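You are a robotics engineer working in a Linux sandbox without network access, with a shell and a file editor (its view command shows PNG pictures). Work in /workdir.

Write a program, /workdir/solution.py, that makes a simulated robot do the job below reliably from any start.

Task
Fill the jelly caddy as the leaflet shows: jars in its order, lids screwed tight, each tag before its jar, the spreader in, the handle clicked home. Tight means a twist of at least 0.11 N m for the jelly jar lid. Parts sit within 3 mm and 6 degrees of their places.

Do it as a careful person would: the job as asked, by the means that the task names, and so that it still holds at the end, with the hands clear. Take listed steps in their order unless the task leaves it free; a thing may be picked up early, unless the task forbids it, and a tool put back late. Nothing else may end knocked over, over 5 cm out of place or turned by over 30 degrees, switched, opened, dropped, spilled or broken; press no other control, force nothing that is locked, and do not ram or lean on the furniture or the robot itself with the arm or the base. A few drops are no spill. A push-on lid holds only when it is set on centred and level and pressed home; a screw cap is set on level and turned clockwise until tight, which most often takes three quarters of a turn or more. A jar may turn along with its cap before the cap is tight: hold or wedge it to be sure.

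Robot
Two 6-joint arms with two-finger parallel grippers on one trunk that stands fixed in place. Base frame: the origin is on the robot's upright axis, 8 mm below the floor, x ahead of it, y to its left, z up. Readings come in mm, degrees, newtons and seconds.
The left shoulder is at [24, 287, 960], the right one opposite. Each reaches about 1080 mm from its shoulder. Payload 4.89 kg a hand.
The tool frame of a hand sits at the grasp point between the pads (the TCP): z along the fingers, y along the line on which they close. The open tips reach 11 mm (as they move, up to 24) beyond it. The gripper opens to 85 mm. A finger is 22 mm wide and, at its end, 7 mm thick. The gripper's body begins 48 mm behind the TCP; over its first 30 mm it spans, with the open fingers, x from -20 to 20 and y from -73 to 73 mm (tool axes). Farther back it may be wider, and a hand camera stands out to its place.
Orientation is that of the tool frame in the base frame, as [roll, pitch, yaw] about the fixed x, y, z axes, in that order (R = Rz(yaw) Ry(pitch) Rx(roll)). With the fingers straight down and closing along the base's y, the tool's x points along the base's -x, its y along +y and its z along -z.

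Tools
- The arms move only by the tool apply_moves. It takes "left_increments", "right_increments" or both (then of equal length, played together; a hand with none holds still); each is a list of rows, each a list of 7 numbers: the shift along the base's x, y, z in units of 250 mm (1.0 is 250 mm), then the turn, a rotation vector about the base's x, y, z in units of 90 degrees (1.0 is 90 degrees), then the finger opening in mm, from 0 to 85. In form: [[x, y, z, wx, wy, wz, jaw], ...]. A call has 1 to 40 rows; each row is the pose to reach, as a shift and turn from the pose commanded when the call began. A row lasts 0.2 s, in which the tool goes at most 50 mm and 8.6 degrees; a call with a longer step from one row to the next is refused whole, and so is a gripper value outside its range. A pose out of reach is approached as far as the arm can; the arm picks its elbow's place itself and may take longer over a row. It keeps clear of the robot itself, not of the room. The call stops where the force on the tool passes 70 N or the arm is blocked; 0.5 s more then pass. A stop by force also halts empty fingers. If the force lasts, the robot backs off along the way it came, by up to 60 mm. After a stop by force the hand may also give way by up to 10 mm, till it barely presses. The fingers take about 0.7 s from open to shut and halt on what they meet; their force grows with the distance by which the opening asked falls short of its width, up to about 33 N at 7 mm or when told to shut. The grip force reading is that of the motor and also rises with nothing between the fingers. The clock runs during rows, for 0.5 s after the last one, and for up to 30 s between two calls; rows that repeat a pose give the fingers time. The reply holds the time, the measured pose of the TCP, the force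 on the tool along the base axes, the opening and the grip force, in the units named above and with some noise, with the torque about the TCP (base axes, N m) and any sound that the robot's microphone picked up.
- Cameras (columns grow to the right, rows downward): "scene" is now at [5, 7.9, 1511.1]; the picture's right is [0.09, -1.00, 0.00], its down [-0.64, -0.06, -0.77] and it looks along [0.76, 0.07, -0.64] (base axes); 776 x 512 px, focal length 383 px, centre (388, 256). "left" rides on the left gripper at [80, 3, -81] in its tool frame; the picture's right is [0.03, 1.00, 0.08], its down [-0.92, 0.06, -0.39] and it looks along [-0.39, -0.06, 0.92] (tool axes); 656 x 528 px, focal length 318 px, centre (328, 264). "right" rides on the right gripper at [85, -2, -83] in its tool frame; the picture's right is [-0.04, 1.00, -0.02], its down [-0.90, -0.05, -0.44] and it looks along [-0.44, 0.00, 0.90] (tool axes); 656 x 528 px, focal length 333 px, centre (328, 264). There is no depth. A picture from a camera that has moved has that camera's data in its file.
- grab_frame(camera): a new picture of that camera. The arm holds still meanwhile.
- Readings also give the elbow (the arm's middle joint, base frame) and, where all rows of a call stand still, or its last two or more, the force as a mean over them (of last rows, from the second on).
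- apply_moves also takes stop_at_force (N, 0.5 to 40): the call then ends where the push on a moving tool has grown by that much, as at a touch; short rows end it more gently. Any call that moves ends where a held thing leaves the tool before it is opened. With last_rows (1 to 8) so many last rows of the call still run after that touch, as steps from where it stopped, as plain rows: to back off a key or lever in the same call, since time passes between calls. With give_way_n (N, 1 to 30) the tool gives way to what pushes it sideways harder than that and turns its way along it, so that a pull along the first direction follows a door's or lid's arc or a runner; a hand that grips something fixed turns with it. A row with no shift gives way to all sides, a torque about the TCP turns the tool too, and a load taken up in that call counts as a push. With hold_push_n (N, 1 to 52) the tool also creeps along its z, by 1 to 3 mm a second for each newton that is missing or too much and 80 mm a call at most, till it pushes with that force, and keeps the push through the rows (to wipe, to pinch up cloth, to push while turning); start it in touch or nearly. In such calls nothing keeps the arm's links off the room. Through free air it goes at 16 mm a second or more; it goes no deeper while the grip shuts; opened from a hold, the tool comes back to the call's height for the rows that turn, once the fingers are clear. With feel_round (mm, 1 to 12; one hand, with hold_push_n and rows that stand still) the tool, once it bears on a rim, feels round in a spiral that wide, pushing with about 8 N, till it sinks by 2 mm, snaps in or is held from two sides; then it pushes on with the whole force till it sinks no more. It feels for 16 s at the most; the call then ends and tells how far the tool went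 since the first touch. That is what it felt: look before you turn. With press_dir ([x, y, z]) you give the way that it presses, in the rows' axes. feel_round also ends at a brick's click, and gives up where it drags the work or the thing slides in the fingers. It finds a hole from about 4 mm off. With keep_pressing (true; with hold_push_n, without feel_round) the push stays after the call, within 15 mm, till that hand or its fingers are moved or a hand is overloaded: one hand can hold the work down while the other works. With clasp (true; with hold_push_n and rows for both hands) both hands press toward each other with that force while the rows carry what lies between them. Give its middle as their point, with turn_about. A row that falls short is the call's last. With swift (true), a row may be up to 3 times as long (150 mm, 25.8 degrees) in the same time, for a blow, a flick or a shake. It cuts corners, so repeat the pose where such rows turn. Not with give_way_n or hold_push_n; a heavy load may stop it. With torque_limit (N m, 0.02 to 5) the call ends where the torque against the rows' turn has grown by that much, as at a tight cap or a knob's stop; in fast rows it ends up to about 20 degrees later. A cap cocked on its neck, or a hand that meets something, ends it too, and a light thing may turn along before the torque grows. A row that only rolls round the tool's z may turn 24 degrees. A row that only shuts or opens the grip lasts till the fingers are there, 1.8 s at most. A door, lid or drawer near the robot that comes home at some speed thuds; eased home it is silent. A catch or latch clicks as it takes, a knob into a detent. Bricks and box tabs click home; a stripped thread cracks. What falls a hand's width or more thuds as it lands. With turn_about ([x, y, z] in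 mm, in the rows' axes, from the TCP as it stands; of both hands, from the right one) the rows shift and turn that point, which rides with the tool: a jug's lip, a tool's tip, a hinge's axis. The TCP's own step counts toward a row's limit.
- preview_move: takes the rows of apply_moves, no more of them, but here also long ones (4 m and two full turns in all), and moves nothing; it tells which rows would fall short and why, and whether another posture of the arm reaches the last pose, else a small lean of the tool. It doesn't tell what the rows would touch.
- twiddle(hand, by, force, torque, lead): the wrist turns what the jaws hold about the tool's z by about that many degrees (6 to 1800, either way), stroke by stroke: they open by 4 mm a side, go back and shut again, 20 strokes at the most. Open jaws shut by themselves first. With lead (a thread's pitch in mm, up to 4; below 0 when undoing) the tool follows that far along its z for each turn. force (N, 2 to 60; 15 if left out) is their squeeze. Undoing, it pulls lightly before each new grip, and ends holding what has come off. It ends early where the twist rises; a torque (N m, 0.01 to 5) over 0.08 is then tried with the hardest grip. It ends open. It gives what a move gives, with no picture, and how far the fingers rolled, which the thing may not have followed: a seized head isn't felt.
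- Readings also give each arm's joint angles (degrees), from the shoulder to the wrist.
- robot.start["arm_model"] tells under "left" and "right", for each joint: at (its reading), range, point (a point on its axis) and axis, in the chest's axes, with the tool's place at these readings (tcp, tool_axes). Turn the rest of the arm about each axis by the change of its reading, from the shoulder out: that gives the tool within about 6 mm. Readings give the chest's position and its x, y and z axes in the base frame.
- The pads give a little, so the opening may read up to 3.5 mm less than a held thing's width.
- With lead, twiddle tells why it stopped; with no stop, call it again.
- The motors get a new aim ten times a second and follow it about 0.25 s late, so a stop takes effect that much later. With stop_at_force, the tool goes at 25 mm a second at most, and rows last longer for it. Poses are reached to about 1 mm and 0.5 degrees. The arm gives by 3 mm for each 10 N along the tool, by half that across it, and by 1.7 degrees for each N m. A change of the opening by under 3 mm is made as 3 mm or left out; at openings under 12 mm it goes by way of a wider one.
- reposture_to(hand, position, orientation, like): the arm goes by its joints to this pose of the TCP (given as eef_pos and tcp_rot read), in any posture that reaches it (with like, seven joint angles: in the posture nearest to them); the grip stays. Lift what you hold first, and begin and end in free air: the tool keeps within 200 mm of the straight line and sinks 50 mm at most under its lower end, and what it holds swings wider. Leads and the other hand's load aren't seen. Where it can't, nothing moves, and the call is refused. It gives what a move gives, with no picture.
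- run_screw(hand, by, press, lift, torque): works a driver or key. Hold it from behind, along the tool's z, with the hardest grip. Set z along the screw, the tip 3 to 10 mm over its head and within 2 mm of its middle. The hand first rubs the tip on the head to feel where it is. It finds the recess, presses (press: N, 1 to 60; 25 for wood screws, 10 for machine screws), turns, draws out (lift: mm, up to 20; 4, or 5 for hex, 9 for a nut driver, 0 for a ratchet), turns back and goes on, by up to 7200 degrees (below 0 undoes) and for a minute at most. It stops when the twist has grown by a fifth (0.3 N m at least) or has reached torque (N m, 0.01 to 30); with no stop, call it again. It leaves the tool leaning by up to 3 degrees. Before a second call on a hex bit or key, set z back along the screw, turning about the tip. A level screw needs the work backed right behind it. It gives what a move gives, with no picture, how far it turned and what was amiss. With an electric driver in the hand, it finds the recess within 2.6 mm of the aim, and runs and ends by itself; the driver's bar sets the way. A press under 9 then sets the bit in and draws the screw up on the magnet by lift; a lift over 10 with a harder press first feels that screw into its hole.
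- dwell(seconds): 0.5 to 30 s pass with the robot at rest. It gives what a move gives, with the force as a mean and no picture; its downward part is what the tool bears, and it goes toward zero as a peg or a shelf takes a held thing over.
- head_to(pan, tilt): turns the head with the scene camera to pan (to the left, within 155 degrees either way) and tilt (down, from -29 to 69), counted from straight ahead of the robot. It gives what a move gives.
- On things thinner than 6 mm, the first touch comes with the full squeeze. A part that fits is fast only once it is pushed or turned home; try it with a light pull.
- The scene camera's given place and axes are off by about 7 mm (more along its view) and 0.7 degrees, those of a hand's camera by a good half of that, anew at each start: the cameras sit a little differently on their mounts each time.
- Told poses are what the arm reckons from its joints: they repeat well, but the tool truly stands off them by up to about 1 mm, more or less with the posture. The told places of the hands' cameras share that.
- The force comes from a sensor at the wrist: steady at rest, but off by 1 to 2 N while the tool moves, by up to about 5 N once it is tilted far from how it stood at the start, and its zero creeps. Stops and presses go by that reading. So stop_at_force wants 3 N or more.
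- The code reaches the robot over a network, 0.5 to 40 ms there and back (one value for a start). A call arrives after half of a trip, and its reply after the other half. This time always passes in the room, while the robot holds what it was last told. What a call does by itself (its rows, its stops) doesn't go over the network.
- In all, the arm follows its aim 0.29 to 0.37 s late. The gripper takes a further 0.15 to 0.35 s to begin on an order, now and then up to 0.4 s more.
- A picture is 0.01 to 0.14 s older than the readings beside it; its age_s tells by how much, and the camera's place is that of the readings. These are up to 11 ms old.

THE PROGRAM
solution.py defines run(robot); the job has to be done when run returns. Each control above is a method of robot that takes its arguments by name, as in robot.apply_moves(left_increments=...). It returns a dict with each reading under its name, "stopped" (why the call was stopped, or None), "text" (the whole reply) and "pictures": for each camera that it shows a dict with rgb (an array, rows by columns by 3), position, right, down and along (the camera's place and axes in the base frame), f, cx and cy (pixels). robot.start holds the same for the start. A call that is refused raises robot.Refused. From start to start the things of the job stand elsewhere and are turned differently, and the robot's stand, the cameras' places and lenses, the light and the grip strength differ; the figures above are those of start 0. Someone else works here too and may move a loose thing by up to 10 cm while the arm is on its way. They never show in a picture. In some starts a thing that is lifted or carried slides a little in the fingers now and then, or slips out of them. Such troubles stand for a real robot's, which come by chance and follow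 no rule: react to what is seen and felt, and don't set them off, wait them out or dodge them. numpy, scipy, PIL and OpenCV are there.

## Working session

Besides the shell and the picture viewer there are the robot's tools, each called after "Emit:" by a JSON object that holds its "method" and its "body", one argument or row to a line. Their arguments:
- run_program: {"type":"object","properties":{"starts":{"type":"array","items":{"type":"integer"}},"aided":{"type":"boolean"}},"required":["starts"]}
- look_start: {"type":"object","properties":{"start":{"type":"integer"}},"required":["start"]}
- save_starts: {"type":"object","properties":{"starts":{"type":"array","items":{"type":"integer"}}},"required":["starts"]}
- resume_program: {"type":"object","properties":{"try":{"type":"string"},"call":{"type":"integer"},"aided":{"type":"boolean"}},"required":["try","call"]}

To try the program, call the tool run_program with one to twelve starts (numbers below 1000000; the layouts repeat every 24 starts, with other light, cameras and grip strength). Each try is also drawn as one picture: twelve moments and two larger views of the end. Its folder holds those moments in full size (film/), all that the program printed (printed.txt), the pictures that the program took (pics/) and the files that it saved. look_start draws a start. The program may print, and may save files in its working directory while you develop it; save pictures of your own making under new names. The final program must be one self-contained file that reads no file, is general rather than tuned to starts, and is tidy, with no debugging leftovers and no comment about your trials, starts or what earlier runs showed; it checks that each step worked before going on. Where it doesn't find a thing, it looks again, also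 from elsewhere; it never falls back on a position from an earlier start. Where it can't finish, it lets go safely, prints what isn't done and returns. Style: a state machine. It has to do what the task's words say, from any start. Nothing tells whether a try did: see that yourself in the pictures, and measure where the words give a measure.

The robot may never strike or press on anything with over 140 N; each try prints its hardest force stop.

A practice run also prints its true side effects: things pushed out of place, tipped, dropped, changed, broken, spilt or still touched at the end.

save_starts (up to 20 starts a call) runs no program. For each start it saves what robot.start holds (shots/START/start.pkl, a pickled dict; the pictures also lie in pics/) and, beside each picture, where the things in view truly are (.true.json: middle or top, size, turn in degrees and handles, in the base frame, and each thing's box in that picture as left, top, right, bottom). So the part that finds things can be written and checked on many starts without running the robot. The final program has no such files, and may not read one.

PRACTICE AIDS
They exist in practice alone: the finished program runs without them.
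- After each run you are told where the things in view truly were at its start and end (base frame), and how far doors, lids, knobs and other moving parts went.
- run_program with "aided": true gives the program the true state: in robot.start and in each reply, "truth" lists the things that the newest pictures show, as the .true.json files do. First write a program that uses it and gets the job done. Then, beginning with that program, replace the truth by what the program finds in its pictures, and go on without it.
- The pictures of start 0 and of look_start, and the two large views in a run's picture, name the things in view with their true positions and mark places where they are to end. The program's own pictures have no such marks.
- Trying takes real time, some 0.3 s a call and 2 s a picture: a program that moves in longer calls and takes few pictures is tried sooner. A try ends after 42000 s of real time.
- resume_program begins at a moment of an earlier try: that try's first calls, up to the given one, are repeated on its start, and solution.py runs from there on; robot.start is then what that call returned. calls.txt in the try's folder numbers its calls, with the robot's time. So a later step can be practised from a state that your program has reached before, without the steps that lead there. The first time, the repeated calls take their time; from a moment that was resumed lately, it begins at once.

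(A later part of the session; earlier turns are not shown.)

```bash
cd /workdir && cat src/35_calibration.py src/40_search.py src/45_bench.py
```

```text
class Calibration:
    """Finds how the hand cameras sit, and the caddy's pose and scale, from views of the caddy."""

    # For each camera: the mount's shift and turn, its arm's offset, the bleed of edges (pixels).
    SPREAD = np.array([6, 6, 6, 0.6, 0.6, 0.6, 0.4, 0.4, 0.4, 0.3])

    def __init__(self, caddy, mounts):
        self.caddy, self.mounts = caddy, mounts
        self.values = np.r_[caddy.pose[:3, 3], yaw_of(caddy.pose), 100 * caddy.scale,
                            np.zeros(len(mounts) * len(self.SPREAD))]

    def apply(self, values):
        self.caddy.pose, self.caddy.scale = shift(*values[:3]) @ turn(z=values[3]), values[4] / 100
        cameras = values[5:].reshape(len(self.mounts), -1)
        for mount, camera in zip(self.mounts, cameras):
            mount[:] = twist(camera)
        return cameras

    def errors(self, values, matches):
        cameras = self.apply(values)
        errors = []
        for trace, offsets, clear in matches:
            camera = next(c for c, mount in zip(cameras, self.mounts) if mount is trace.view.mount)
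            moved = trace.view.project(self.caddy.outward(trace.local) + camera[6:9]) - trace.pixels
            errors.append(clear * ((moved * trace.across).sum(axis=1) + camera[9] - offsets))
        errors = np.concatenate(errors)
        return np.r_[errors / (1 + (errors / 0.4) ** 2) ** 0.25, (cameras / self.SPREAD).ravel(),
                     (self.caddy.scale - 1) / 0.03]

    def solve(self, traces):
        matches = [(trace, *trace.peaks(1.5)) for trace in traces]
        self.values = least_squares(self.errors, self.values, args=(matches,), x_scale="jac",
                                    ftol=1e-5).x
        self.apply(self.values)

    def run(self, views):
        """Tells which of the views agree with the outcome."""
        traces = []
        for view in views:
            guess = self.caddy.at(self.caddy.pose)
            if fit(guess, [view], (22, 22, 16, 0.7, 0.7, 2)) > 0.35:
                traces.append(Trace(guess, view, 4))
                self.solve(traces)
        for _ in range(3):
            self.solve([Trace(self.caddy, trace.view, 4) for trace in traces])
        return [fit(self.caddy.at(self.caddy.pose), [view], (0.05, 0.05, 0, 0, 0, 0)) for view in views]


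# ---------------------------------------------------------------- finding things

PLAIN = {"tag": 0.04, "lid": 0.075}  # a face is plain if its colour varies by less


class Plan:
    """The edges that several views agree on in a level plane, over an area (low, high)."""

    def __init__(self, views, area, z, cell, known):
        self.low, self.cell = np.array(area[0], float), cell
        size = np.ceil((area[1] - self.low) / cell / 4).astype(int) * 4
        cells = np.moveaxis(np.indices(size), 0, 2) * cell + self.low
        points = np.dstack([cells, np.full(size, z)])
        total, count = np.zeros(size, complex), np.zeros(size)
        for view in views:
            seen = view.sees(points[2::4, 2::4].reshape(-1, 3), known, grow=3)
            seen = np.kron(seen.reshape(size // 4), np.ones((4, 4)))
            colour = cv2.GaussianBlur(view.colours(points), (0, 0), 0.7)
            along_x, along_y = np.gradient(chroma(colour), axis=(0, 1))
            doubled = ((along_x + 1j * along_y) ** 2).sum(axis=2)
            total += seen * doubled / (np.abs(doubled) + 0.04 ** 2)
            count += seen
        self.field = (total / (count + 1.5)).astype(np.complex64)

    def match(self, points, tangents):
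        """How well an outline fits with its origin at each cell."""
        cells = np.rint(points[:, :2] / self.cell).astype(int)
        half = np.abs(cells).max(axis=0)
        kernel = np.zeros(2 * half + 1, np.complex64)
        np.add.at(kernel, tuple((cells + half).T), -(tangents[:, 0] + 1j * tangents[:, 1]) ** 2)
        return sum(cv2.filter2D(part(self.field), -1, part(kernel), borderType=cv2.BORDER_CONSTANT)
                   for part in (np.real, np.imag)) / len(points)


def candidates(thing, views, area, level, count, known):
    """The likeliest poses of a thing, by its edges at a level.

    The thing is given over the origin, resting as it is looked for.
    """
    shape = thing.shape
    points, tangents = thing.outward(shape.points), shape.tangents @ thing.pose[:3, :3].T
    chosen = (shape.shown(thing.inward(1e4 * UP)) & (np.abs(points[:, 2] - level) < 4)
              & (np.abs(tangents[:, 2]) < 0.3))
    points, tangents = points[chosen], tangents[chosen]
    plan = Plan(views, area, level, 3.0 if shape.radius > 60 else 2.0, known)
    round_outline = np.ptp(np.linalg.norm(points[:, :2], axis=1)) < 1
    best, yaws = np.full(plan.field.shape, -1.0), np.zeros(plan.field.shape)
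    for yaw in np.arange(0, 180, 180 if round_outline else 100 * plan.cell / shape.radius):
        score = plan.match(carry(turn(z=yaw), points), carry(turn(z=yaw), tangents))
        yaws[score > best] = yaw
        best = np.maximum(best, score)
    peaks = np.argwhere(best == cv2.dilate(best, np.ones((13, 13))))
    peaks = peaks[np.argsort(-best[tuple(peaks.T)])[:count]]
    return [shift(*(plan.low + plan.cell * peak)) @ turn(z=yaws[tuple(peak)]) @ thing.pose
            for peak in peaks if best[tuple(peak)] > min(0.5 * best.max(), 0.14)]


def stray_edges(view, known):
    """A picture's edges as doubled directions, without those of the known things."""
    down, right = np.gradient(np.log(view.rgb + 25) @ OPPONENT.T, axis=(0, 1))
    doubled = ((right + 1j * down) ** 2).sum(axis=2)
    free = np.ones(doubled.shape, np.uint8)
    for thing in known:
        trace = Trace(thing, view, 1, known)
        dashes = trace.pixels[:, None] + trace.across[:, None, ::-1] * [[3, -3], [-3, 3]]
        cv2.polylines(free, list(np.rint(dashes).astype(np.int32)), False, 0, 3)
        if thing.kind == "leaflet":
            pixels = view.project(thing.skin)
            pixels = pixels[view.inside(pixels, -20)].astype(np.int32)
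            if len(pixels) > 2:
                cv2.fillConvexPoly(free, cv2.convexHull(pixels), 0)
    doubled *= free / (np.abs(doubled) + 0.04 ** 2)
    return np.dstack([doubled.real, doubled.imag]).astype(np.float32)


def busy_spots(points, edges, known, count):
    """Those of some points round which stray edges show from all sides."""
    levels = []
    for view, image in edges.items():
        amount = cv2.GaussianBlur(np.linalg.norm(image, axis=2), (0, 0), 9)
        levels.append(np.where(view.sees(points, known, 5), sample(amount, view.project(points)), -1))
    seen = np.array(levels) >= 0
    merit = (np.log(np.abs(levels) + 0.01) * seen).sum(axis=0) - 5
    merit /= seen.sum(axis=0) + 1
    for _ in range(count):
        spot = points[merit.argmax()]
        merit[np.linalg.norm(points - spot, axis=1) < 35] = -np.inf
        yield spot


def tumbled_poses(thing, spot, edges, floor):
    """The poses about a spot, in any attitude, that lay a thing best on the stray edges.

    floor tells the height of what lies under some points.
    """
    cells = np.moveaxis(np.indices((241, 241))[::-1], 0, 2) - 120
    heights = floor((cells + spot[:2]).reshape(-1, 2)).reshape(241, 241).astype(np.float32)
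    heights = cv2.erode(heights, np.ones((3, 3)))
    shape, dice = thing.shape, np.random.default_rng(0)
    chosen = dice.choice(np.flatnonzero(shape.sharp), 70, replace=False)
    local = (shape.points[chosen] - shape.middle) * thing.scale
    turns = Rotation.from_quat(dice.normal(size=(12000, 4)))
    places = spot + dice.normal(0, shape.radius / 3.5, (len(turns), 3))
    for blur, keep in ((4, 400), (4, 300), (3, 200), (3, 100), (2, 60), (1.5, 30), (1, 30)):
        axes = turns.as_matrix().transpose(0, 2, 1)
        offsets = local @ axes
        under = sample(heights, (offsets + places[:, None] - spot + 120)[..., :2])
        places[:, 2] = np.maximum(places[:, 2], (under - offsets[..., 2]).max(axis=1) - 1)
        points, scores = offsets + places[:, None], 0
        for view, image in edges.items():
            sight = axes @ unit(view.eye - spot)
            shown = np.maximum(sight @ shape.first[chosen].T, sight @ shape.second[chosen].T) > 0
            flat = view.project(spot + np.eye(3)) - view.project(spot)
            along = ((axes @ flat @ [1, 1j]) @ shape.tangents[chosen].T) ** 2
            found = sample(cv2.GaussianBlur(image, (0, 0), blur), view.project(points)) @ [1, -1j]
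            match = -(found * along).real / (np.abs(along) + 0.05)
            scores += (shown * np.tanh(match * blur)).sum(axis=1) / (shown.sum(axis=1) + 5)
        elite = np.argsort(-scores)[:keep]
        poses = [twist(np.r_[places[k], turns[k].as_rotvec(degrees=True)]) for k in elite[::8]]
        elite = np.repeat(elite, 4000 // keep)
        noise = dice.normal(0, 0.7 * blur, (len(elite), 6)) * dice.uniform(0, 1.4, (len(elite), 1))
        places = places[elite] + noise[:, :3]
        turns = turns[elite] * Rotation.from_rotvec(noise[:, 3:] / shape.gyration)
    return [pose @ shift(*(-shape.middle * thing.scale)) for pose in poses]


def unevenness(thing, points, normal, views, others):
    """How much the colour varies over some points of one of a thing's faces."""
    points, normal, spreads = thing.outward(points), thing.pose[:3, :3] @ normal, []
    for view in views:
        seen = view.sees(points, [other for other in others if other is not thing])
        if unit(view.eye - thing.middle) @ normal > 0.25 and seen.mean() > 0.6:
            colours = np.log(view.colours(points[seen]) + 25) @ OPPONENT.T
            ramps = np.c_[view.project(points[seen]), np.ones(len(colours))]
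            colours -= ramps @ np.linalg.lstsq(ramps, colours, rcond=None)[0]
            spreads.append(np.linalg.norm(colours.std(axis=0)))
    return spreads


def upside_down(thing, views, others):
    """Whether a tag's lettering or a lid's plain top is at the end that is taken for its foot."""
    def mean_over(*faces):
        spreads = sum((unevenness(thing, *face, views, others) for face in faces), [])
        return np.median(spreads[:8]) if spreads else PLAIN[thing.kind]

    if thing.kind == "tag":
        bands = [np.mgrid[-14:15:2, 0:1, z:z + 8].reshape(3, -1).T for z in (4, TAG_TOP - 11)]
        sides = np.array([(0, 1, 0), (0, -1, 0)])
        foot, top = (mean_over(*((band + side * TAG_THICKNESS / 2, side) for side in sides))
                     for band in bands)
        return foot - top > 0.015 * thing.pose[2, 2]
    if thing.kind == "lid":
        disc = np.concatenate([polygon(radius, 30) for radius in (9, 13, 16)])
        return mean_over((at_height(disc, LID_TOP), UP)) > mean_over((at_height(disc, 0), -UP))
    return False


def tint_of(thing, views, others):
    """The colour of a thing's sides."""
    body = thing.shape.solids[0]
    skin = body.skin(4)
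    normals = body.planes[body.heights(skin).argmax(axis=1), :3]
    points = thing.outward(0.8 * skin + 0.2 * body.corners.mean(axis=0))
    others = [other for other in others if other is not thing]
    tints = [np.zeros((1, 2))]
    for view in views:
        facing = (unit(thing.inward(view.eye) - skin) * normals)[:, :2].sum(axis=1) > 0.3
        tints.append(view.tints(points)[facing & view.sees(points, others)])
    return np.median(np.concatenate(tints), axis=0)


def hue_of(tint):
    """An angle that rises from blue over violet, red and yellow to green."""
    return (np.degrees(np.arctan2(tint[..., 1], tint[..., 0])) + 135) % 360


def flavours_of(tints, flavours=tuple(HUES)):
    """Share flavours out among as many colours; None if the colours don't suit them."""
    if len(tints) != len(flavours):
        return None
    hues = hue_of(np.reshape(tints, (-1, 2)))
    off = np.sort(hues) - [HUES[flavour] for flavour in flavours]
    if (np.abs(off) > 70).any() or (np.diff(np.sort(hues)) < 6).any():
        return None
    return [flavours[rank] for rank in hues.argsort().argsort()]


def read_row(leaflet, view, row):
    """The flavours of a row of five parts that is drawn on the leaflet."""
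    shifts = at_height(np.mgrid[-8:9, -8:9].reshape(2, -1).T, 0)
    points = leaflet.outward(carry(LEAFLET_FACE, shifts[:, None] + row))
    if not view.sees(points.reshape(-1, 3)).all():
        return None
    paper = np.median(view.tints(leaflet.outward(carry(LEAFLET_FACE, row - [0, 45, 0]))), axis=0)
    patch = at_height(rectangle(2, 1.2), 0) @ (leaflet.pose @ LEAFLET_FACE)[:3, :3].T
    tints = np.mean([view.tints(points + step) for step in patch], axis=0) - paper
    return flavours_of(max(tints, key=lambda five: np.linalg.det(np.cov(five.T))))


# ---------------------------------------------------------------- what stands where

WORK_AREA = np.array([(430, -850), (1270, 850)])
ROUGH_TABLE_HEIGHT = 730.0  # only a first guess for the search; the height is then measured
POOR_FIT, GOOD_FIT, FINE_FIT, SURE_FIT = 0.3, 0.45, 0.55, 0.68


def best_of(thing, poses, views, scopes, others=()):
    """Fit a thing from several poses and leave it at the best; tells how good that is."""
    outcomes = [(0.0, thing.pose)]
    for pose in poses:
        thing.move_to(pose)
        support = [fit(thing, views, scope, others) for scope in scopes][-1]
        outcomes.append((support, thing.pose))
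    support, pose = max(outcomes, key=lambda outcome: outcome[0])
    thing.move_to(pose)
    return support


def closest_views(thing, views, count=6):
    views = sorted(views, key=lambda view: (not view.sees(thing.middle[None])[0],
                                            np.linalg.norm(view.eye - thing.middle)))
    return views[:count]


@dataclass(eq=False)
class Seat:
    """A part's place in the caddy."""

    kind: str
    spot: tuple
    flavour: str
    fastened: bool
    turned: float = 0.0  # how far a lid has been screwed on

    def __str__(self):
        return f"the {self.flavour} {self.kind}".replace("  ", " ")

    def takes(self, thing):
        return thing.kind == self.kind and thing.flavour in ("", self.flavour)


class Bench:
    """What is known of the table and the things on it."""

    def __init__(self, caddy, leaflet):
        self.caddy, self.leaflet = caddy, leaflet
        self.table, self.scale = caddy.pose[2, 3], caddy.scale
        self.things = [caddy, leaflet]
        self.stocked = False  # whether the table has been looked over before
        self.clutter = np.zeros((0, 3))
        self.ground = np.zeros((0, 2))  # spots that have borne a thing

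    def all(self, *kinds):
        return [thing for thing in self.things if thing.kind in kinds]

    def missing(self):
        return [kind for kind in KINDS if len(self.all(kind)) < KINDS[kind].count]

    def remove(self, thing):
        self.things = [other for other in self.things if other is not thing]
        for host in self.things:
            host.guests = [guest for guest in host.guests if guest is not thing]

    def add(self, thing):
        self.remove(thing)
        for host in self.all("caddy", "holder"):
            if host.distance(at_height(thing.pose[None, :2, 3], self.table + 5))[0] < 0:
                host.guests.append(thing)
        self.things.append(thing)

    def occupant(self, seat):
        """The right part, if it stands in a seat."""
        for thing in filter(seat.takes, self.caddy.guests):
            off = self.caddy.inward(thing.pose[:3, 3]) - seat.spot
            if np.hypot(*off[:2]) < 3 and off[2] < 7 and lean_of(thing.pose) < 8:
                return thing
        return None

    def track(self, thing, views, scope):
        """Bring a thing's pose up to date; tells whether it is still about where it was."""
        before = thing.pose
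        if fit(thing, closest_views(thing, views), scope, self.things) > GOOD_FIT:
            return True
        thing.move_to(before)
        return False

    def confirm(self, thing, views):
        """Tells whether a thing is seen where it is thought to be; a lid stands for its jar."""
        pose, mouth = thing.pose, thing.outward([(0, 0, JAR_TOP)])
        if thing.kind == "jar" and any(lid.distance(mouth)[0] < 0 for lid in self.all("lid")):
            return True
        seen = self.track(thing, views, (2, 2, 2, 0.5, 0.5, 1))
        thing.move_to(pose)
        return seen

    def check(self, view):
        """Make sure that the loose things of which there is a good view are still in place."""
        for thing in self.all("caddy", "holder", "handle", "jar", "lid"):
            others = [other for other in self.things if other is not thing]
            if (thing not in self.caddy.guests and np.linalg.norm(view.eye - thing.middle) < 520
                    and view.sees(thing.skin, others).mean() > 0.8
                    and fit(thing.at(thing.pose), [view], (4, 4, 2, 0, 0, 1), others) < POOR_FIT):
                raise Trouble(f"{thing} is no longer where it was")

    def follow_lengthwise(self, thing, views):
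        """Search along a long thing, most of whose edges still fit when it is pushed that way."""
        poses = [thing.frame(x=step) for step in range(-96, 97, 12)]
        best_of(thing, poses, closest_views(thing, views), [(7, 7, 0, 0, 0, 2)], self.things)

    def take_stock(self, views):
        """Check all known things against views of the whole table, and search for the rest."""
        for thing in self.all("caddy", "holder", "handle"):
            if thing not in self.caddy.guests:
                self.follow_lengthwise(thing, views)
        if not self.track(self.caddy, views, (6, 6, 0, 0, 0, 2)):
            self.find_caddy(views)
        for thing in self.all(*KINDS.keys() - {"caddy", "leaflet"}):
            if not (self.confirm(thing, views) if thing in self.caddy.guests
                    else self.track(thing, views, (4, 4, 0, 0, 0, 4))):
                for lost in (thing, *thing.guests):
                    self.remove(lost)
        for kind in self.missing():
            guesses = self.in_sockets(kind, views)
            if (0, 0) in KINDS[kind].rests:
                guesses += self.on_table(kind, views)
            if self.stocked and kind == "handle":
                guesses += self.on_table(kind, views, -93) + self.on_table(kind, views, 93)
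            elif self.stocked and kind != "holder":
                guesses += self.fallen(kind, views)
            self.admit(guesses, views)
        for kind in ("tag", "jar"):
            self.tell_flavours(self.all(kind), views)
        corners = np.concatenate([thing.outward(thing.shape.corners) for thing in self.things])
        self.ground = np.r_[self.ground, corners[corners[:, 2] < self.table + 5, :2]]
        self.find_clutter(views)
        self.stocked = True

    def tell_flavours(self, parts, views):
        new = [part for part in parts if not part.flavour]
        tints = [tint_of(part, closest_views(part, views, 8), self.things) for part in new]
        lacking = [flavour for flavour in HUES if all(part.flavour != flavour for part in parts)]
        for part, flavour in zip(new, flavours_of(tints, lacking) or ()):
            part.flavour = flavour
        for part in new:
            if not part.flavour:
                self.remove(part)

    def find_caddy(self, views):
        sought = self.caddy.at(shift(z=self.table))
        poses = candidates(sought, views, WORK_AREA, self.table + CADDY_TOP * self.scale, 3, [])
        poses += [pose @ turn(z=180) for pose in poses]
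        if best_of(self.caddy, poses, views, [(8, 8, 0, 0, 0, 2)], self.caddy.guests) < GOOD_FIT:
            raise Trouble("the caddy is not to be seen")

    def support(self, guess, views, scope):
        return fit(guess, closest_views(guess, views), scope, self.things,
                   shift(*guess.middle) @ turn(z=yaw_of(guess.pose)))

    def guesses(self, kind, poses, views, scope):
        """Things fitted from some poses, each with how well the views bear it out."""
        things = [Thing(kind, pose, self.scale) for pose in poses]
        return [(self.support(thing, views, scope), thing) for thing in things]

    def in_sockets(self, kind, views):
        holders = self.all("holder") if kind in ("tag", "spreader") else []
        slots = [holder.frame(*slot, HOLDER_FLOOR) for holder in holders for slot in HOLDER_SLOTS]
        seats = [self.caddy.frame(*spot) for spot in KINDS[kind].seats]
        return (self.guesses(kind, slots, views, (3, 3, 0, 2, 2, 3))
                + self.guesses(kind, seats, views, (1, 1, 4 * (kind == "lid"), 0, 0, 1)))

    def on_table(self, kind, views, lean=0.0):
        sought = Thing(kind, shift(z=self.table), self.scale)
        if lean:
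            sought.pose = sought.resting(turn(x=lean), self.table)
        level = sought.outward((0, 0, KINDS[kind].level))[2]
        poses = candidates(sought, views, WORK_AREA, level, 2 * KINDS[kind].count + 5, self.things)
        scope = {"handle": (50, 6, 0, 0, 0, 2), "jar": (5, 5, 0, 0, 0, 30)}
        guesses = self.guesses(kind, poses, views, scope.get(kind, (6, 6, 0, 0, 0, 4)))
        return [(support, guess) for support, guess in guesses if self.clearance(guess) > -3]

    def fallen(self, kind, views):
        """Guesses of a part that may lie anyhow, on the table or on other things."""
        edges = {view: stray_edges(view, self.things) for view in views}
        spots = self.grid(80)
        spots = spots[cdist(spots, [view.eye[:2] for view in views]).min(axis=1) < 190]
        points = np.concatenate([at_height(spots, self.table + z) for z in range(3, 95, 10)])
        guesses = []
        for spot in busy_spots(points, edges, self.things, 14):
            sought = Thing(kind, shift(*spot), self.scale)
            near = {view: edges[view] for view in closest_views(sought, views)}
            poses = tumbled_poses(sought, spot, near, self.floor)
            askew = self.guesses(kind, poses, views, (3, 3, 3, 8, 8, 8))
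            poses = [self.settled(guess) for _, guess in askew]
            level = self.guesses(kind, poses, views, (3, 3, 0, 0, 0, 4))
            guesses += [(support - doubt - self.misfit(guess), guess)
                        for doubt, group in ((0.04, askew), (0, level)) for support, guess in group]
            if any(support > SURE_FIT for support, _ in guesses):
                break
        least = GOOD_FIT if kind == "jar" else FINE_FIT
        return [(support, guess) for support, guess in guesses if support > least]

    def misfit(self, guess):
        """What speaks against a thing that floats, or cuts into another."""
        clearance = self.clearance(guess)
        return max(0.0, 0.1 * (clearance - 2.5), 0.012 * (-2 - clearance))

    def floor(self, spots):
        """The height of the table, the tag holder or the caddy at some spots."""
        heights = np.zeros(len(spots))
        for host, top in product(self.all("caddy", "holder"), (CADDY_FLOOR, HOLDER_TOP, CADDY_TOP)):
            heights[host.distance(at_height(spots, self.table + (top - 1) * self.scale)) < 0] = top
        return self.table + heights * self.scale

    def clearance(self, guess):
        """How far a thing is from touching anything; below zero where it cuts into something."""
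        skin = guess.skin
        gaps = [other.distance(skin).min() for other in self.things if other is not self.leaflet]
        return min(skin[:, 2].min() - self.table, *gaps)

    def settled(self, guess):
        """The pose in which a thing lies flat on its lowest face."""
        normals = guess.shape.solids[0].planes[:, :3] @ guess.pose[:3, :3].T
        lowest_face = normals[normals[:, 2].argmin()]
        angle = np.degrees(np.arccos(min(-lowest_face[2], 1)))
        attitude = turn(*(angle * unit(np.cross(UP, lowest_face)))) @ guess.pose
        return shift(*guess.middle[:2]) @ guess.resting(attitude, self.floor(guess.skin[:, :2]).max())

    def admit(self, guesses, views):
        """Take in the best guesses of a kind of part, as far as any is missing."""
        for support, guess in sorted(guesses, key=lambda pair: -pair[0]):
            rivals = [other for other in self.things if other is not self.caddy]
            if (guess.kind in self.missing() and support > 0.75 * GOOD_FIT
                    and all(other.distance(guess.middle[None])[0] > 0 for other in rivals)
                    and self.support(guess, views, (1, 1, 0, 0, 0, 1)) > GOOD_FIT):
                if self.stocked and upside_down(guess, closest_views(guess, views, 20), self.things):
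                    guess.pose = guess.frame(z=2 * guess.shape.middle[2]) @ turn(x=180)
                    self.support(guess, views, (1, 1, 0, 0, 0, 1))
                self.add(guess)

    def grid(self, margin, gap=8):
        """Spots all over the part of the table that is in use."""
        low, high = self.ground.min(axis=0) - margin, self.ground.max(axis=0) + margin
        return np.mgrid[low[0]:high[0]:gap, low[1]:high[1]:gap].reshape(2, -1).T

    def find_clutter(self, views):
        """Dark things that are no part of the kit: what looks dark from all sides."""
        spots = self.grid(150)
        greys = [np.percentile(view.rgb, 60) for view in views]
        layers = []
        for height in range(15, 150, 10):
            points = at_height(spots, self.table + height)
            seen = np.array([view.sees(points, self.things, 4) for view in views])
            dark = np.array([view.colours(points).max(axis=1) < 0.55 * grey
                             for view, grey in zip(views, greys)])
            layers.append(points[(dark | ~seen).all(axis=0) & (seen.sum(axis=0) > 1)])
            spots = layers[-1][:, :2]
        self.clutter = np.concatenate(layers)
```

```bash
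cd /workdir && cat src/50_arm.py src/60_planner.py
```

```text
# ---------------------------------------------------------------- one arm

WIDE_OPEN = 85.0
LONGEST_ROW = 48.0, 8.3
STIFFNESS = 2.0  # newtons for each mm that the arm gives
LONGEST_STRETCH, ROLL_LIMIT = 809.0, 168.0
UPPER_ARM, FOREARM, WRIST_OFFSET, WRIST_LINK, TOOL_LENGTH = 425.0, 392.0, 134.0, 100.0, 242.1


class Arm:
    """An arm with its gripper and camera."""

    def __init__(self, robot, side):
        self.robot, self.side = robot, side
        self.sign = 1 if side == "left" else -1
        start = robot.start
        self.base = np.add(start["chest position"], start["arm_model"][side]["point"][0])
        self.mount = np.eye(4)
        self.heard = set()
        self.note(start)
        self.aim, self.jaw = self.pose, min(self.opening, WIDE_OPEN)
        self.camera = inverse(self.pose) @ View(start["pictures"][side], self.mount).told

    def note(self, reply):
        self.reply = reply
        self.heard.update(sound for sound in ("snap", "click") if sound in reply["text"])
        self.pose = shift(*reply[f"{self.side}_eef_pos"])
        self.pose[:3, :3] = Rotation.from_euler("xyz", reply[f"{self.side}_tcp_rot"],
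                                                degrees=True).as_matrix()
        self.opening = reply[f"{self.side}_gripper_width"]
        self.force = np.array(reply[f"{self.side}_wrist_force"])
        self.torque = np.array(reply[f"{self.side}_torque"])

    @property
    def roll(self):
        return self.posture(self.aim)[1]

    def wrist(self, pose):
        """For a tool pose: the wrist's three joints from the tool on, as seen from the base."""
        along = pose[:3, 2]
        last = pose[:3, 3] - TOOL_LENGTH * along - self.base
        radius = max(np.hypot(last[0], last[1]), WRIST_OFFSET)
        swing = np.arctan2(last[1], last[0]) + self.sign * np.arcsin(WRIST_OFFSET / radius)
        cos, sin = np.cos(swing), np.sin(swing)
        link = np.array([-along[2] * cos, -along[2] * sin, along[0] * cos + along[1] * sin])
        middle = last - WRIST_LINK * unit(link)
        return last, middle, middle + self.sign * WRIST_OFFSET * np.array([-sin, cos, 0])

    def posture(self, pose):
        """For a tool pose: the span from shoulder to wrist, the last joint's angle, and the
        sine of the tool's lean out of the arm's plane."""
        last, middle, first = self.wrist(pose)
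        x, y, _ = (last - middle) @ pose[:3, :3]
        return (np.linalg.norm(first), np.degrees(np.arctan2(y, -x)),
                abs((first - middle) @ pose[:3, 2]) / WRIST_OFFSET)

    def spine(self, pose):
        """Points along the middle of the wrist and the forearm."""
        last, middle, first = self.wrist(pose)
        span = np.linalg.norm(first)
        ahead = (span ** 2 + UPPER_ARM ** 2 - FOREARM ** 2) / (2 * span)
        above = np.sqrt(max(UPPER_ARM ** 2 - ahead ** 2, 0))
        elbow = ahead * unit(first) + above * unit(np.cross(np.cross(first, UP), first))
        return self.base + np.r_[[last, middle], np.linspace(first, elbow, 5)]

    def reaches(self, pose, spare=0.0):
        stretch, roll, lean = self.posture(pose)
        return (260 < stretch < LONGEST_STRETCH - spare and abs(roll) < ROLL_LIMIT - spare
                and lean < 0.85)

    def rolled(self, pose, roll):
        """The pose turned about the tool's axis so that the last joint stands at roll."""
        return pose @ turn(z=roll - self.posture(pose)[1])

    def drawn_in(self, pose, spare=0.0):
        """The pose, moved level toward the shoulder as far as the reach demands."""
        inward = unit((self.base - pose[:3, 3]) * [1, 1, 0])
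        for _ in range(8):
            excess = self.posture(pose)[0] - LONGEST_STRETCH + spare
            if excess < 0:
                break
            pose = shift(*(inward * (excess + 0.5))) @ pose
        return pose

    def pointing(self, position, yaw=0.0, tilt=0.0):
        """A tool pose with the fingers down, or tilted toward the heading yaw."""
        return shift(*position) @ turn(z=yaw) @ turn(y=180 - tilt)

    def watching(self, point, yaw, tilt, distance):
        """A tool pose from which the camera has a point in view, clear of the fingers."""
        spot = self.camera[:3, 3] + distance * unit(np.array([-0.17, 0, 1]))
        return self.pointing(point, yaw, tilt) @ shift(*-spot)

    def line(self, start, goal, step):
        """Poses from start to goal, with the wrist turning the way that its joint allows."""
        first, last = self.posture(start)[1], self.posture(goal)[1]
        axis = np.cross(start[:3, 2], goal[:3, 2])
        swing = np.degrees(np.arctan2(np.linalg.norm(axis), start[:3, 2] @ goal[:3, 2]))
        way = goal[:3, 3] - start[:3, 3]
        length = np.linalg.norm(way)
        turning = np.hypot(abs(last - first) + length / 7, swing)
        count = int(max(length / step, turning / 7.5)) + 1
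        poses = [start]
        for part in np.arange(1, count + 1) / count:
            pose = turn(*(unit(axis) * swing * part)) @ start
            pose[:3, 3] = start[:3, 3] + way * part
            pose = self.rolled(self.drawn_in(pose), first + (last - first) * part)
            rows = int(np.max(np.divide(apart(poses[-1], pose), LONGEST_ROW))) + 1
            leg = untwist(inverse(poses[-1]) @ pose)
            poses += [poses[-1] @ twist(leg * row / rows) for row in range(1, rows + 1)]
        return poses[1:]

    def chain(self, stops, step):
        """Poses along the lines that join some stops, from the first stop on."""
        legs = [leg for leg in zip(stops, stops[1:]) if max(apart(*leg)) > 0.1]
        return stops[:1] + [pose for leg in legs for pose in self.line(*leg, step)]

    def play(self, poses, **options):
        """Send poses as rows; tells why the move was stopped, if it was."""
        for first in range(0, len(poses), 40):
            batch, rows = poses[first:first + 40], []
            for pose in batch:
                rotation = Rotation.from_matrix(pose[:3, :3] @ self.aim[:3, :3].T)
                row = np.r_[(pose - self.aim)[:3, 3] / 250, rotation.as_rotvec(degrees=True) / 90,
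                            self.jaw]
                rows.append(row.tolist())
            self.note(self.robot.apply_moves(**{f"{self.side}_increments": rows}, **options))
            self.aim = self.commanded(batch[-1], options.get("hold_push_n", 0))
            if self.reply["stopped"]:
                return self.reply["stopped"]
        return None

    def commanded(self, asked, push):
        """The pose from which the next rows count."""
        error = untwist(inverse(asked) @ self.pose)
        if push and not self.reply["stopped"]:
            return shift(z=-push / STIFFNESS) @ self.pose
        if self.reply["stopped"] or np.abs(error).max() > 4:
            return self.pose
        if np.linalg.norm(self.force) > 6:
            return asked
        return asked @ twist(error * (1.0 if np.abs(error).max() > 1.6 else 0.3))

    def follow(self, poses):
        stopped = self.play(poses)
        if stopped or apart(self.pose, poses[-1])[0] > 10:
            raise Trouble(f"the {self.side} arm did not arrive: {stopped or 'it fell short'}")

    def move(self, goal, step=12.0, **options):
        return self.play([*self.line(self.aim, goal, step), self.drawn_in(goal)], **options)

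    def steer(self, goal, step=12.0, **options):
        """Move by as much as the measured pose is off the goal."""
        return self.move(goal @ inverse(self.pose) @ self.aim, step, **options)

    def grip(self, opening):
        self.jaw = opening
        self.play([self.aim])

    def look(self, *beside):
        """A new picture, with the other arms that may show in it."""
        hands = [(self.pose, finger_solids(round(self.opening)))]
        hands += [(arm.pose, finger_solids(round(arm.opening)) + WRIST_SOLIDS) for arm in beside]
        return View(self.robot.grab_frame(camera=self.side)["pictures"][self.side], self.mount, hands)


# ---------------------------------------------------------------- planning

RISE, BACK = 28.0, 65.0  # how far a part is lifted straight up, and an empty hand drawn back
CARRYING_HEIGHT, LINK_RADIUS = 20.0, 68.0


@dataclass(eq=False)
class Grasp:
    pose: np.ndarray  # of the tool, in the part's frame
    width: float
    cost: float
    final: bool = True  # whether the part can be put into its seat with it

    @property
    def opening(self):
        return self.width + 13

    @property
    def release(self):
        return self.width + 8


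def pinch(thing, point, yaw, tilt, width, bite, cost=0.0, aside=0.0, roll=0.0, final=True):
    """A grasp whose finger tips reach by bite beyond a point of the part."""
    width *= thing.scale
    pose = (shift(*np.multiply(point, thing.scale)) @ turn(x=roll) @ turn(z=yaw)
            @ turn(y=180 - tilt) @ shift(aside, 0, bite - tip_length(width)))
    return Grasp(pose, width, cost + slant(thing.pose @ pose), final)


def slant(tool):
    """The cost of holding the fingers other than straight down."""
    return ((180 - lean_of(tool)) / 35) ** 2


def upright_grasps(thing):
    tilts = range(-60, 61, 10)
    if thing.kind == "tag":
        point = (0, 0, TAG_TOP - 6)
        return [grasp for yaw, tilt in product((0, 180), tilts)
                for grasp in (pinch(thing, point, yaw, tilt, TAG_THICKNESS, 7),
                              pinch(thing, point, yaw + 90, tilt, TAG_LENGTH, 7, cost=3))]
    if thing.kind == "spreader":
        return [pinch(thing, (0, 0, SPREADER_TOP - 9), yaw, tilt, SPREADER_THICKNESS, 8)
                for yaw, tilt in product((0, 180), tilts)]
    if thing.kind == "jar":
        return ([pinch(thing, (0, 0, JAR_SHOULDER - 4), yaw, tilt, JAR_FLATS, 7)
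                 for yaw, tilt in product(range(30, 360, 60), tilts)]
                + [pinch(thing, (0, 0, JAR_TOP - 8), yaw, tilt, 2 * NECK_RADIUS, 1, 4, final=False)
                   for yaw, tilt in product(range(0, 360, 15), tilts)])
    if thing.kind == "lid":
        return [pinch(thing, (0, 0, 2.8 + abs(tilt) / 15), yaw, tilt, 2 * LID_RADIUS, 0,
                      aside=-6 * np.sign(tilt), final=tilt == 0)
                for yaw, tilt in product(range(0, 360, 20), tilts)]
    return [pinch(thing, (0, 0, BAR_HEIGHT), yaw, tilt, 2 * BAR_RADIUS, 11, roll=roll)
            for yaw, tilt, roll in product((0, 180), tilts[3:-3], tilts)]


# Where a part that lies anyhow can be pinched: the headings and the roll of the closing line,
# the width, the points, and whether the pads' very corners will do.
PINCHES = {
    "tag": [((0, 180), 0, TAG_THICKNESS, list(product((-14, 0, 14), [0], (7, 28))), False),
            ((90, 270), 0, TAG_LENGTH, [(0, 0, z) for z in (8, 19, 26)], True),
            ((0, 180), 90, TAG_TOP, [(x, 0, TAG_TOP / 2) for x in (-12, 0, 12)], True)],
    "spreader": [((0, 180), 0, SPREADER_THICKNESS, [(0, 0, z) for z in (10, 45, 78)], False),
                 ((90, 270), 0, 9.4, [(0, 0, z) for z in (12, 32)], True),
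                 ((90, 270), 0, 22.0, [(0, 0, z) for z in (70, 79)], True)],
    "jar": [(range(30, 360, 60), 0, JAR_FLATS, [(0, 0, z) for z in (12, 34)], False),
            (range(0, 360, 15), 0, 2 * NECK_RADIUS, [(0, 0, JAR_TOP - 4)], False)],
    "lid": [(range(0, 360, 20), 0, 2 * LID_RADIUS, [(0, 0, z) for z in (3, LID_TOP - 3)], True)],
}


def all_round_grasps(thing):
    angles = range(-180, 180, 15)
    if thing.kind == "handle":
        return ([pinch(thing, (0, 0, BAR_HEIGHT), yaw, tilt, 2 * BAR_RADIUS, 5, roll=roll)
                 for yaw, tilt, roll in product((0, 180), (-20, 0, 20), angles)]
                + [pinch(thing, (x, 0, 80), yaw, tilt, POST_THICKNESS, 4, 8, final=False)
                   for x, yaw, tilt in product((-MORTISE_X, MORTISE_X), (90, 270), angles)])
    grasps, skin = [], thing.shape.skin * thing.scale
    for yaws, roll, width, points, corners in PINCHES[thing.kind]:
        holds = [(0, 6, 0)] + corners * [(0, 1.1, 1), (-9.9, 1.1, 2), (9.9, 1.1, 2)]
        for yaw, tilt, point, (aside, bite, cost) in product(yaws, angles, points, holds):
            grasp = pinch(thing, point, yaw, tilt, width, bite, cost, aside, roll)
            if (lean_of(thing.pose @ grasp.pose) > 100
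                    and hand_gap(skin, grasp.pose, grasp.width + 3) > 0):
                clear = lowest(grasp.pose, finger_solids(round(width))) > KINDS[thing.kind].depth + 2
                grasp.final = clear and thing.kind != "lid" and width != 2 * NECK_RADIUS
                grasps.append(grasp)
    return grasps


def grasps_of(thing):
    grasps = upright_grasps(thing) if lean_of(thing.pose) < 15 else all_round_grasps(thing)
    return sorted(grasps, key=lambda grasp: grasp.cost)


def hand_gap(cloud, tool, opening):
    """How near the hand comes to any of some points (30 at most)."""
    local = (cloud - tool[:3, 3]) @ tool[:3, :3]
    gap = 30.0
    for solids, middle, half, slack in ((finger_solids(round(opening)), -35, (45, 100, 90), 0),
                                        (WRIST_SOLIDS, -180, (135, 80, 135), 8)):
        near = local[(np.abs(local - middle * UP) < half).all(axis=1)]
        gap = min(gap, *(solid.distance(near).min(initial=99) - slack for solid in solids))
    return gap


def load_gap(cloud, load):
    near = cdist([load.middle], cloud)[0] < load.shape.radius + 35
    return load.distance(cloud[near]).min(initial=30)


def cheapest_lanes(tolls):
    """The cheapest way through rows of tolls, from the middle lane back to the middle lane."""
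    lanes = np.arange(tolls.shape[1])
    changes, middle = np.abs(lanes - lanes[:, None]), len(lanes) // 2
    lengths = np.where(changes < 5, np.hypot(2, changes), np.inf)
    totals, choices = np.where(lanes == middle, 0, np.inf), []
    for row in tolls[1:]:
        options = totals + lengths * row[:, None]
        totals = options.min(axis=1)
        choices.append(options.argmin(axis=1))
    way = [middle]
    for choice in reversed(choices):
        way.append(choice[way[-1]])
    return way[::-1]


@dataclass
class Move:
    """One pick and place."""

    arm: Arm
    thing: Thing
    grasp: Grasp
    goal: np.ndarray
    cost: float
    seat: Seat = None


class Planner:
    """Finds grasps and ways among the things as they stand now, with one of them set apart."""

    def __init__(self, bench, thing=None):
        self.bench, self.thing, self.strains = bench, thing, {}
        self.cloud = np.concatenate([other.skin for other in bench.things if other is not thing])

    def gap(self, arm, tool, opening, hold=None):
        """How near the arm, its hand and a held thing come to anything else (30 at most)."""
        spine, table = arm.spine(tool), self.bench.table
        gaps = [hand_gap(self.cloud, tool, opening),
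                max(hand_gap(self.bench.clutter, tool, opening) - 8, 1.6),
                min(cdist(spine, self.cloud).min(), spine[:, 2].min() - table) - LINK_RADIUS,
                5 * (lowest(tool, finger_solids(round(opening))) - table),
                lowest(tool, WRIST_SOLIDS) - table - 8]
        if hold is not None:
            load = self.thing.at(tool @ hold)
            gaps += [load_gap(self.cloud, load), max(load_gap(self.bench.clutter, load), 1.6)]
        return min(gaps)

    def strain(self, arm, pose, grasp, opening):
        """How awkward it is to take or leave the thing at a pose; infinite where it can't be."""
        tool = pose @ grasp.pose
        case = arm, opening, (tool.round(2) + 0.0).tobytes()
        if case not in self.strains:
            self.strains[case] = self.try_out(arm, tool, inverse(grasp.pose), opening)
        return self.strains[case]

    def try_out(self, arm, tool, held, opening):
        raised = shift(z=RISE) @ tool
        if lean_of(tool) < 85 or not (arm.reaches(tool, 2) and arm.reaches(raised, 2)):
            return np.inf
        stations = [(tool @ shift(z=-back), None) for back in np.linspace(0, BACK, 4)]
        stations += [(arm.drawn_in(shift(z=up) @ raised @ shift(z=-back)), held)
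                     for up, back in ((0, 0), (0, BACK), (50, BACK), (100, BACK))]
        gap = np.inf
        for station, hold in stations:
            gap = min(gap, self.gap(arm, station, opening, hold))
            if gap < 1.5:
                return np.inf
        stretch, roll, _ = arm.posture(raised)
        return 10 / gap + (roll / 150) ** 2 + 15 / (LONGEST_STRETCH + 5 - stretch)

    def takers(self, arms):
        """The grasps by which the thing can be taken where it is."""
        return (grasp for grasp in grasps_of(self.thing) if any(
            np.isfinite(self.strain(arm, self.thing.pose, grasp, grasp.opening)) for arm in arms))

    def best_move(self, arms, start, goals, grasps):
        """The easiest way to bring the thing from one pose to any of some others in one go."""
        best, bound = None, np.inf
        for grasp, arm in product(grasps, arms):
            if grasp.cost > bound:
                break
            taking = grasp.cost + self.strain(arm, start, grasp, grasp.opening)
            for goal in goals if taking < bound else ():
                cost = taking + slant(goal @ grasp.pose)
                cost += self.strain(arm, goal, grasp, grasp.release) if cost < bound else 0
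                if cost < bound:
                    best, bound = Move(arm, self.thing, grasp, goal, cost), cost - 0.2
        return best

    def free_spots(self, arms, rest):
        """Some places for the thing on the bare table, the roomiest and handiest first."""
        bench, thing, places = self.bench, self.thing, []
        ground = prism(bench.ground, -1e4, 1e4)
        obstacles = KDTree(np.r_[self.cloud, bench.clutter][:, :2])
        resting = thing.resting(turn(*rest), bench.table)
        outline = thing.shape.skin[::len(thing.shape.skin) // 60 + 1] * thing.scale
        for yaw in range(0, 360, 45) if any(rest) else range(0, KINDS[thing.kind].symmetry, 30):
            spots = []
            for spot in bench.grid(0, 35):
                pose = shift(*spot) @ turn(z=yaw) @ resting
                points = carry(pose, outline)
                room = obstacles.query(points[:, :2])[0].min()
                if room > 25 and ground.distance(points).max() < 10:
                    spans = cdist([pose[:3, 3]], [arm.base for arm in arms])
                    spots.append((2 * spans.mean() - 6 * min(room, 80), pose))
            spots.sort(key=lambda spot: spot[0])
            places += [(rank, cost, pose) for rank, (cost, pose) in enumerate(spots[::3])]
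        return [pose for *_, pose in sorted(places, key=lambda place: place[:2])[:80]]

    def seat_poses(self, seat):
        """The poses in which the thing can be seated; a lid needs room for the hand to turn."""
        poses = self.thing.alike(self.bench.caddy.frame(*seat.spot))
        if seat.kind == "lid":
            grasp = grasps_of(self.thing.at(poses[0]))[0]
            if min(hand_gap(self.cloud, pose @ grasp.pose, grasp.release) for pose in poses) < 1.5:
                return []
        return poses

    def move_to_seat(self, arms, seat, start=None):
        thing = self.thing if start is None else self.thing.at(start)
        grasps = [grasp for grasp in grasps_of(thing) if grasp.final]
        move = self.best_move(arms, thing.pose, self.seat_poses(seat), grasps)
        if move:
            move.seat = seat
        return move

    def stopovers(self, arms, seat, rest, suits):
        """Moves that leave the thing on the table in a rest, with what would follow priced in."""
        thing, grasps, sure = self.thing, list(self.takers(arms)), 0
        firsts = (self.best_move(arms, thing.pose, thing.alike(spot), grasps)
                  for spot in self.free_spots(arms, rest))
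        for first in islice((move for move in firsts if move and suits(move.goal)), 30):
            second = self.move_to_seat(arms, seat, first.goal)
            nearer, lean = (thing.pose - first.goal)[0, 3], lean_of(first.goal)
            first.cost += second.cost if second else 90 + lean + 20 * first.goal[0, 2] - nearer / 20
            if second or nearer > 40 or abs(lean - lean_of(thing.pose)) > 10:
                yield first
            sure += bool(second)
            if sure == 3:
                break

    def move_to_stopover(self, arms, seat, suits=lambda pose: True):
        """A move to a spot on the table from which the thing's seat is easier to reach."""
        rests = KINDS[seat.kind].rests[:1 if lean_of(self.thing.pose) < 15 else None]
        moves = [move for rest in rests for move in self.stopovers(arms, seat, rest, suits)]
        return min(moves, key=lambda move: move.cost, default=None)

    def unhindered(self, arms, seat):
        """Whether the hand can get at the thing, and at its seat."""
        goals = self.seat_poses(seat)[:1]
        return any(self.takers(arms)) and any(
            grasp.final and np.isfinite(self.strain(arm, goal, grasp, grasp.release))
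            for goal in goals for grasp, arm in product(grasps_of(self.thing.at(goal)), arms))

    def move_aside(self, arms, seat, wanted, its_seat):
        """A move that takes the thing out of a wanted part's way, if it is in the way."""
        def frees(pose):
            home, self.thing.pose = self.thing.pose, pose
            planner = Planner(self.bench, wanted)
            self.thing.pose = home
            return planner.unhindered(arms, its_seat)

        return self.move_to_stopover(arms, seat, frees) if frees(shift(z=-1000)) else None

    def place_to_leave(self, arm, grasp):
        """A pose on the table at which the thing can be left with the grasp that holds it."""
        goals = (goal for rest in KINDS[self.thing.kind].rests
                 for spot in self.free_spots([arm], rest) for goal in self.thing.alike(spot))
        return next((goal for goal in goals
                     if np.isfinite(self.strain(arm, goal, grasp, grasp.release))), None)

    def through(self, arm, stops, hold=None):
        """The rows that lead through some stops, and the gap at each."""
        rows = arm.chain(stops, 35 if hold is None else 22)[1:] + stops[-1:]
        return rows, np.array([self.gap(arm, row, max(arm.jaw, arm.opening), hold) for row in rows])

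    def route(self, arm, goal, hold=None):
        """Poses that take an arm up, across and down to a goal."""
        back, routes = shift(z=0 if hold is None else -BACK), []
        ends = [arm.drawn_in(tool @ back) for tool in (arm.aim, goal)]
        hang = max(tool[2, 3] - lowest(tool, finger_solids(0) + WRIST_SOLIDS) for tool in ends)
        if hold is not None:
            hang = max(tool[2, 3] - lowest(tool @ hold, self.thing.shape.solids) for tool in ends)
        base = self.bench.table + hang + (150 if hold is None else 75)
        for inward, extra in product((0, 90), (0, 35, 70, 130)):
            tops = [arm.drawn_in(shift(-inward, 0, max(base + extra - tool[2, 3], 0)) @ tool)
                    for tool in ends]
            rows, gaps = self.through(arm, [arm.aim, ends[0], *tops, ends[1], goal], hold)
            if gaps.min() >= min(20, gaps[0] - 0.5, gaps[-1] - 0.5):
                return rows
            routes.append((np.exp(-gaps / 5).sum(), gaps.min(), rows))
        _, gap, rows = min(routes, key=lambda route: route[0])
        if gap < 0:
            raise Trouble("there is no free way for the hand")
        return rows

    def relief(self, margin):
        """A function that tells how high all things stand at some spots, grown by a margin."""
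        cloud = np.r_[self.cloud, self.bench.clutter]
        corner = cloud[:, :2].min(axis=0) - 40
        cells = np.rint((cloud[:, :2] - corner) / 2).astype(int)
        heights = np.zeros(cells.max(axis=0) + 20, np.float32)
        np.maximum.at(heights, tuple(cells.T), cloud[:, 2] + margin)
        disc = cv2.getStructuringElement(cv2.MORPH_ELLIPSE, (margin + 1, margin + 1))
        heights = cv2.dilate(heights.T, disc)
        return lambda spots: sample(heights, (spots[..., :2] - corner) / 2)

    def lifts(self, arm, line, load, asides):
        """How far the hand and its load have to rise to pass, all along a line and beside it."""
        hand = finger_solids(round(arm.opening)) + WRIST_SOLIDS
        body = np.concatenate([load.skin, *(solid.skin(9) for solid in hand)])
        reliefs = [self.relief(margin) for margin in (8, 12, 14)]
        lifts = np.zeros((len(line), len(asides)))
        for k, pose in enumerate(line[1:-1], 1):
            points = carry(pose, body) + asides[:, None]
            relief = reliefs[min(k, len(line) - 1 - k, len(reliefs)) - 1]
            floor = np.maximum(relief(points), self.bench.table + CARRYING_HEIGHT)
            lifts[k] = (floor - points[..., 2]).max(axis=1)
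        return lifts

    def low_route(self, arm, goal, hold):
        """Poses that carry the thing round what is in the way and low over the bare table,
        where a fall does least harm; None if there is no such way."""
        line, load = [arm.aim, *arm.line(arm.aim, goal, 16)], self.thing.at(hold)
        asides = np.outer(range(-144, 145, 8), unit(np.cross(UP, (goal - arm.aim)[:3, 3])))
        ground, others = prism(self.bench.ground, -1e4, 1e4), KDTree(self.cloud[:, :2])
        hazards = []
        for pose, lifts in zip(line, self.lifts(arm, line, load, asides)):
            middles = carry(pose, load.middle) + asides
            fall = carry(pose, load.skin)[:, 2].min() + lifts - self.bench.table
            crowding = np.clip(2.5 - others.query(middles[:, :2])[0] / 20, 0, 1)
            overhang = np.clip(ground.distance(middles) / 20, 0, 3)
            within = [arm.reaches(shift(*step) @ pose) for step in asides + np.outer(lifts, UP)]
            hazards.append(np.where(within, 1, 100) + (fall / 50) ** 2 + 2 * (crowding + overhang))
        lanes = cheapest_lanes(np.array(hazards))
        line = arm.chain([shift(*asides[lane]) @ pose for lane, pose in zip(lanes, line)], 17)
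        steps = np.arange(len(line))
        lifts = self.lifts(arm, line, load, np.zeros((1, 3)))
        ramps = (lifts - 8 * np.abs(steps - steps[:, None])).max(axis=0)
        stops = [shift(z=rise) @ pose for rise, pose in zip(ramps, line)]
        rows, gaps = self.through(arm, [arm.aim, *stops, goal], hold)
        return rows if gaps.min() > 1.5 else None

    def lookout(self, arm, worker, seat):
        """A pose from which the free arm sees the seat, and how the held thing may have slid."""
        thing, point = self.thing, self.bench.caddy.outward(seat.spot)
        busy = np.r_[worker.spine(worker.pose), carry(worker.pose, HAND_SPINE)]
        foot = thing.skin[thing.shape.skin[:, 2] < 25]
        best, best_merit = None, 0.0
        for yaw, tilt, distance in product(range(-15, 106, 15), (25, 45, 60), (250, 320, 400)):
            tool = arm.watching(point, -arm.sign * yaw, tilt, distance + thing.shape.radius / 2)
            spine = np.r_[arm.spine(tool), carry(tool, HAND_SPINE)]
            if not arm.reaches(tool, 10) or cdist(spine, busy).min() < 2 * LINK_RADIUS + 75:
                continue
            eye = carry(tool, arm.camera[:3, 3])
            hidden = np.any([other.hides(foot, eye) for other in self.bench.things], axis=0)
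            merit = (0.1 + abs(unit(point - eye) @ worker.pose[:3, 1])) * (1.4 - hidden.mean())
            if merit / distance > best_merit and self.gap(arm, tool, WIDE_OPEN) > 20:
                best, best_merit = tool, merit / distance
        return best
```

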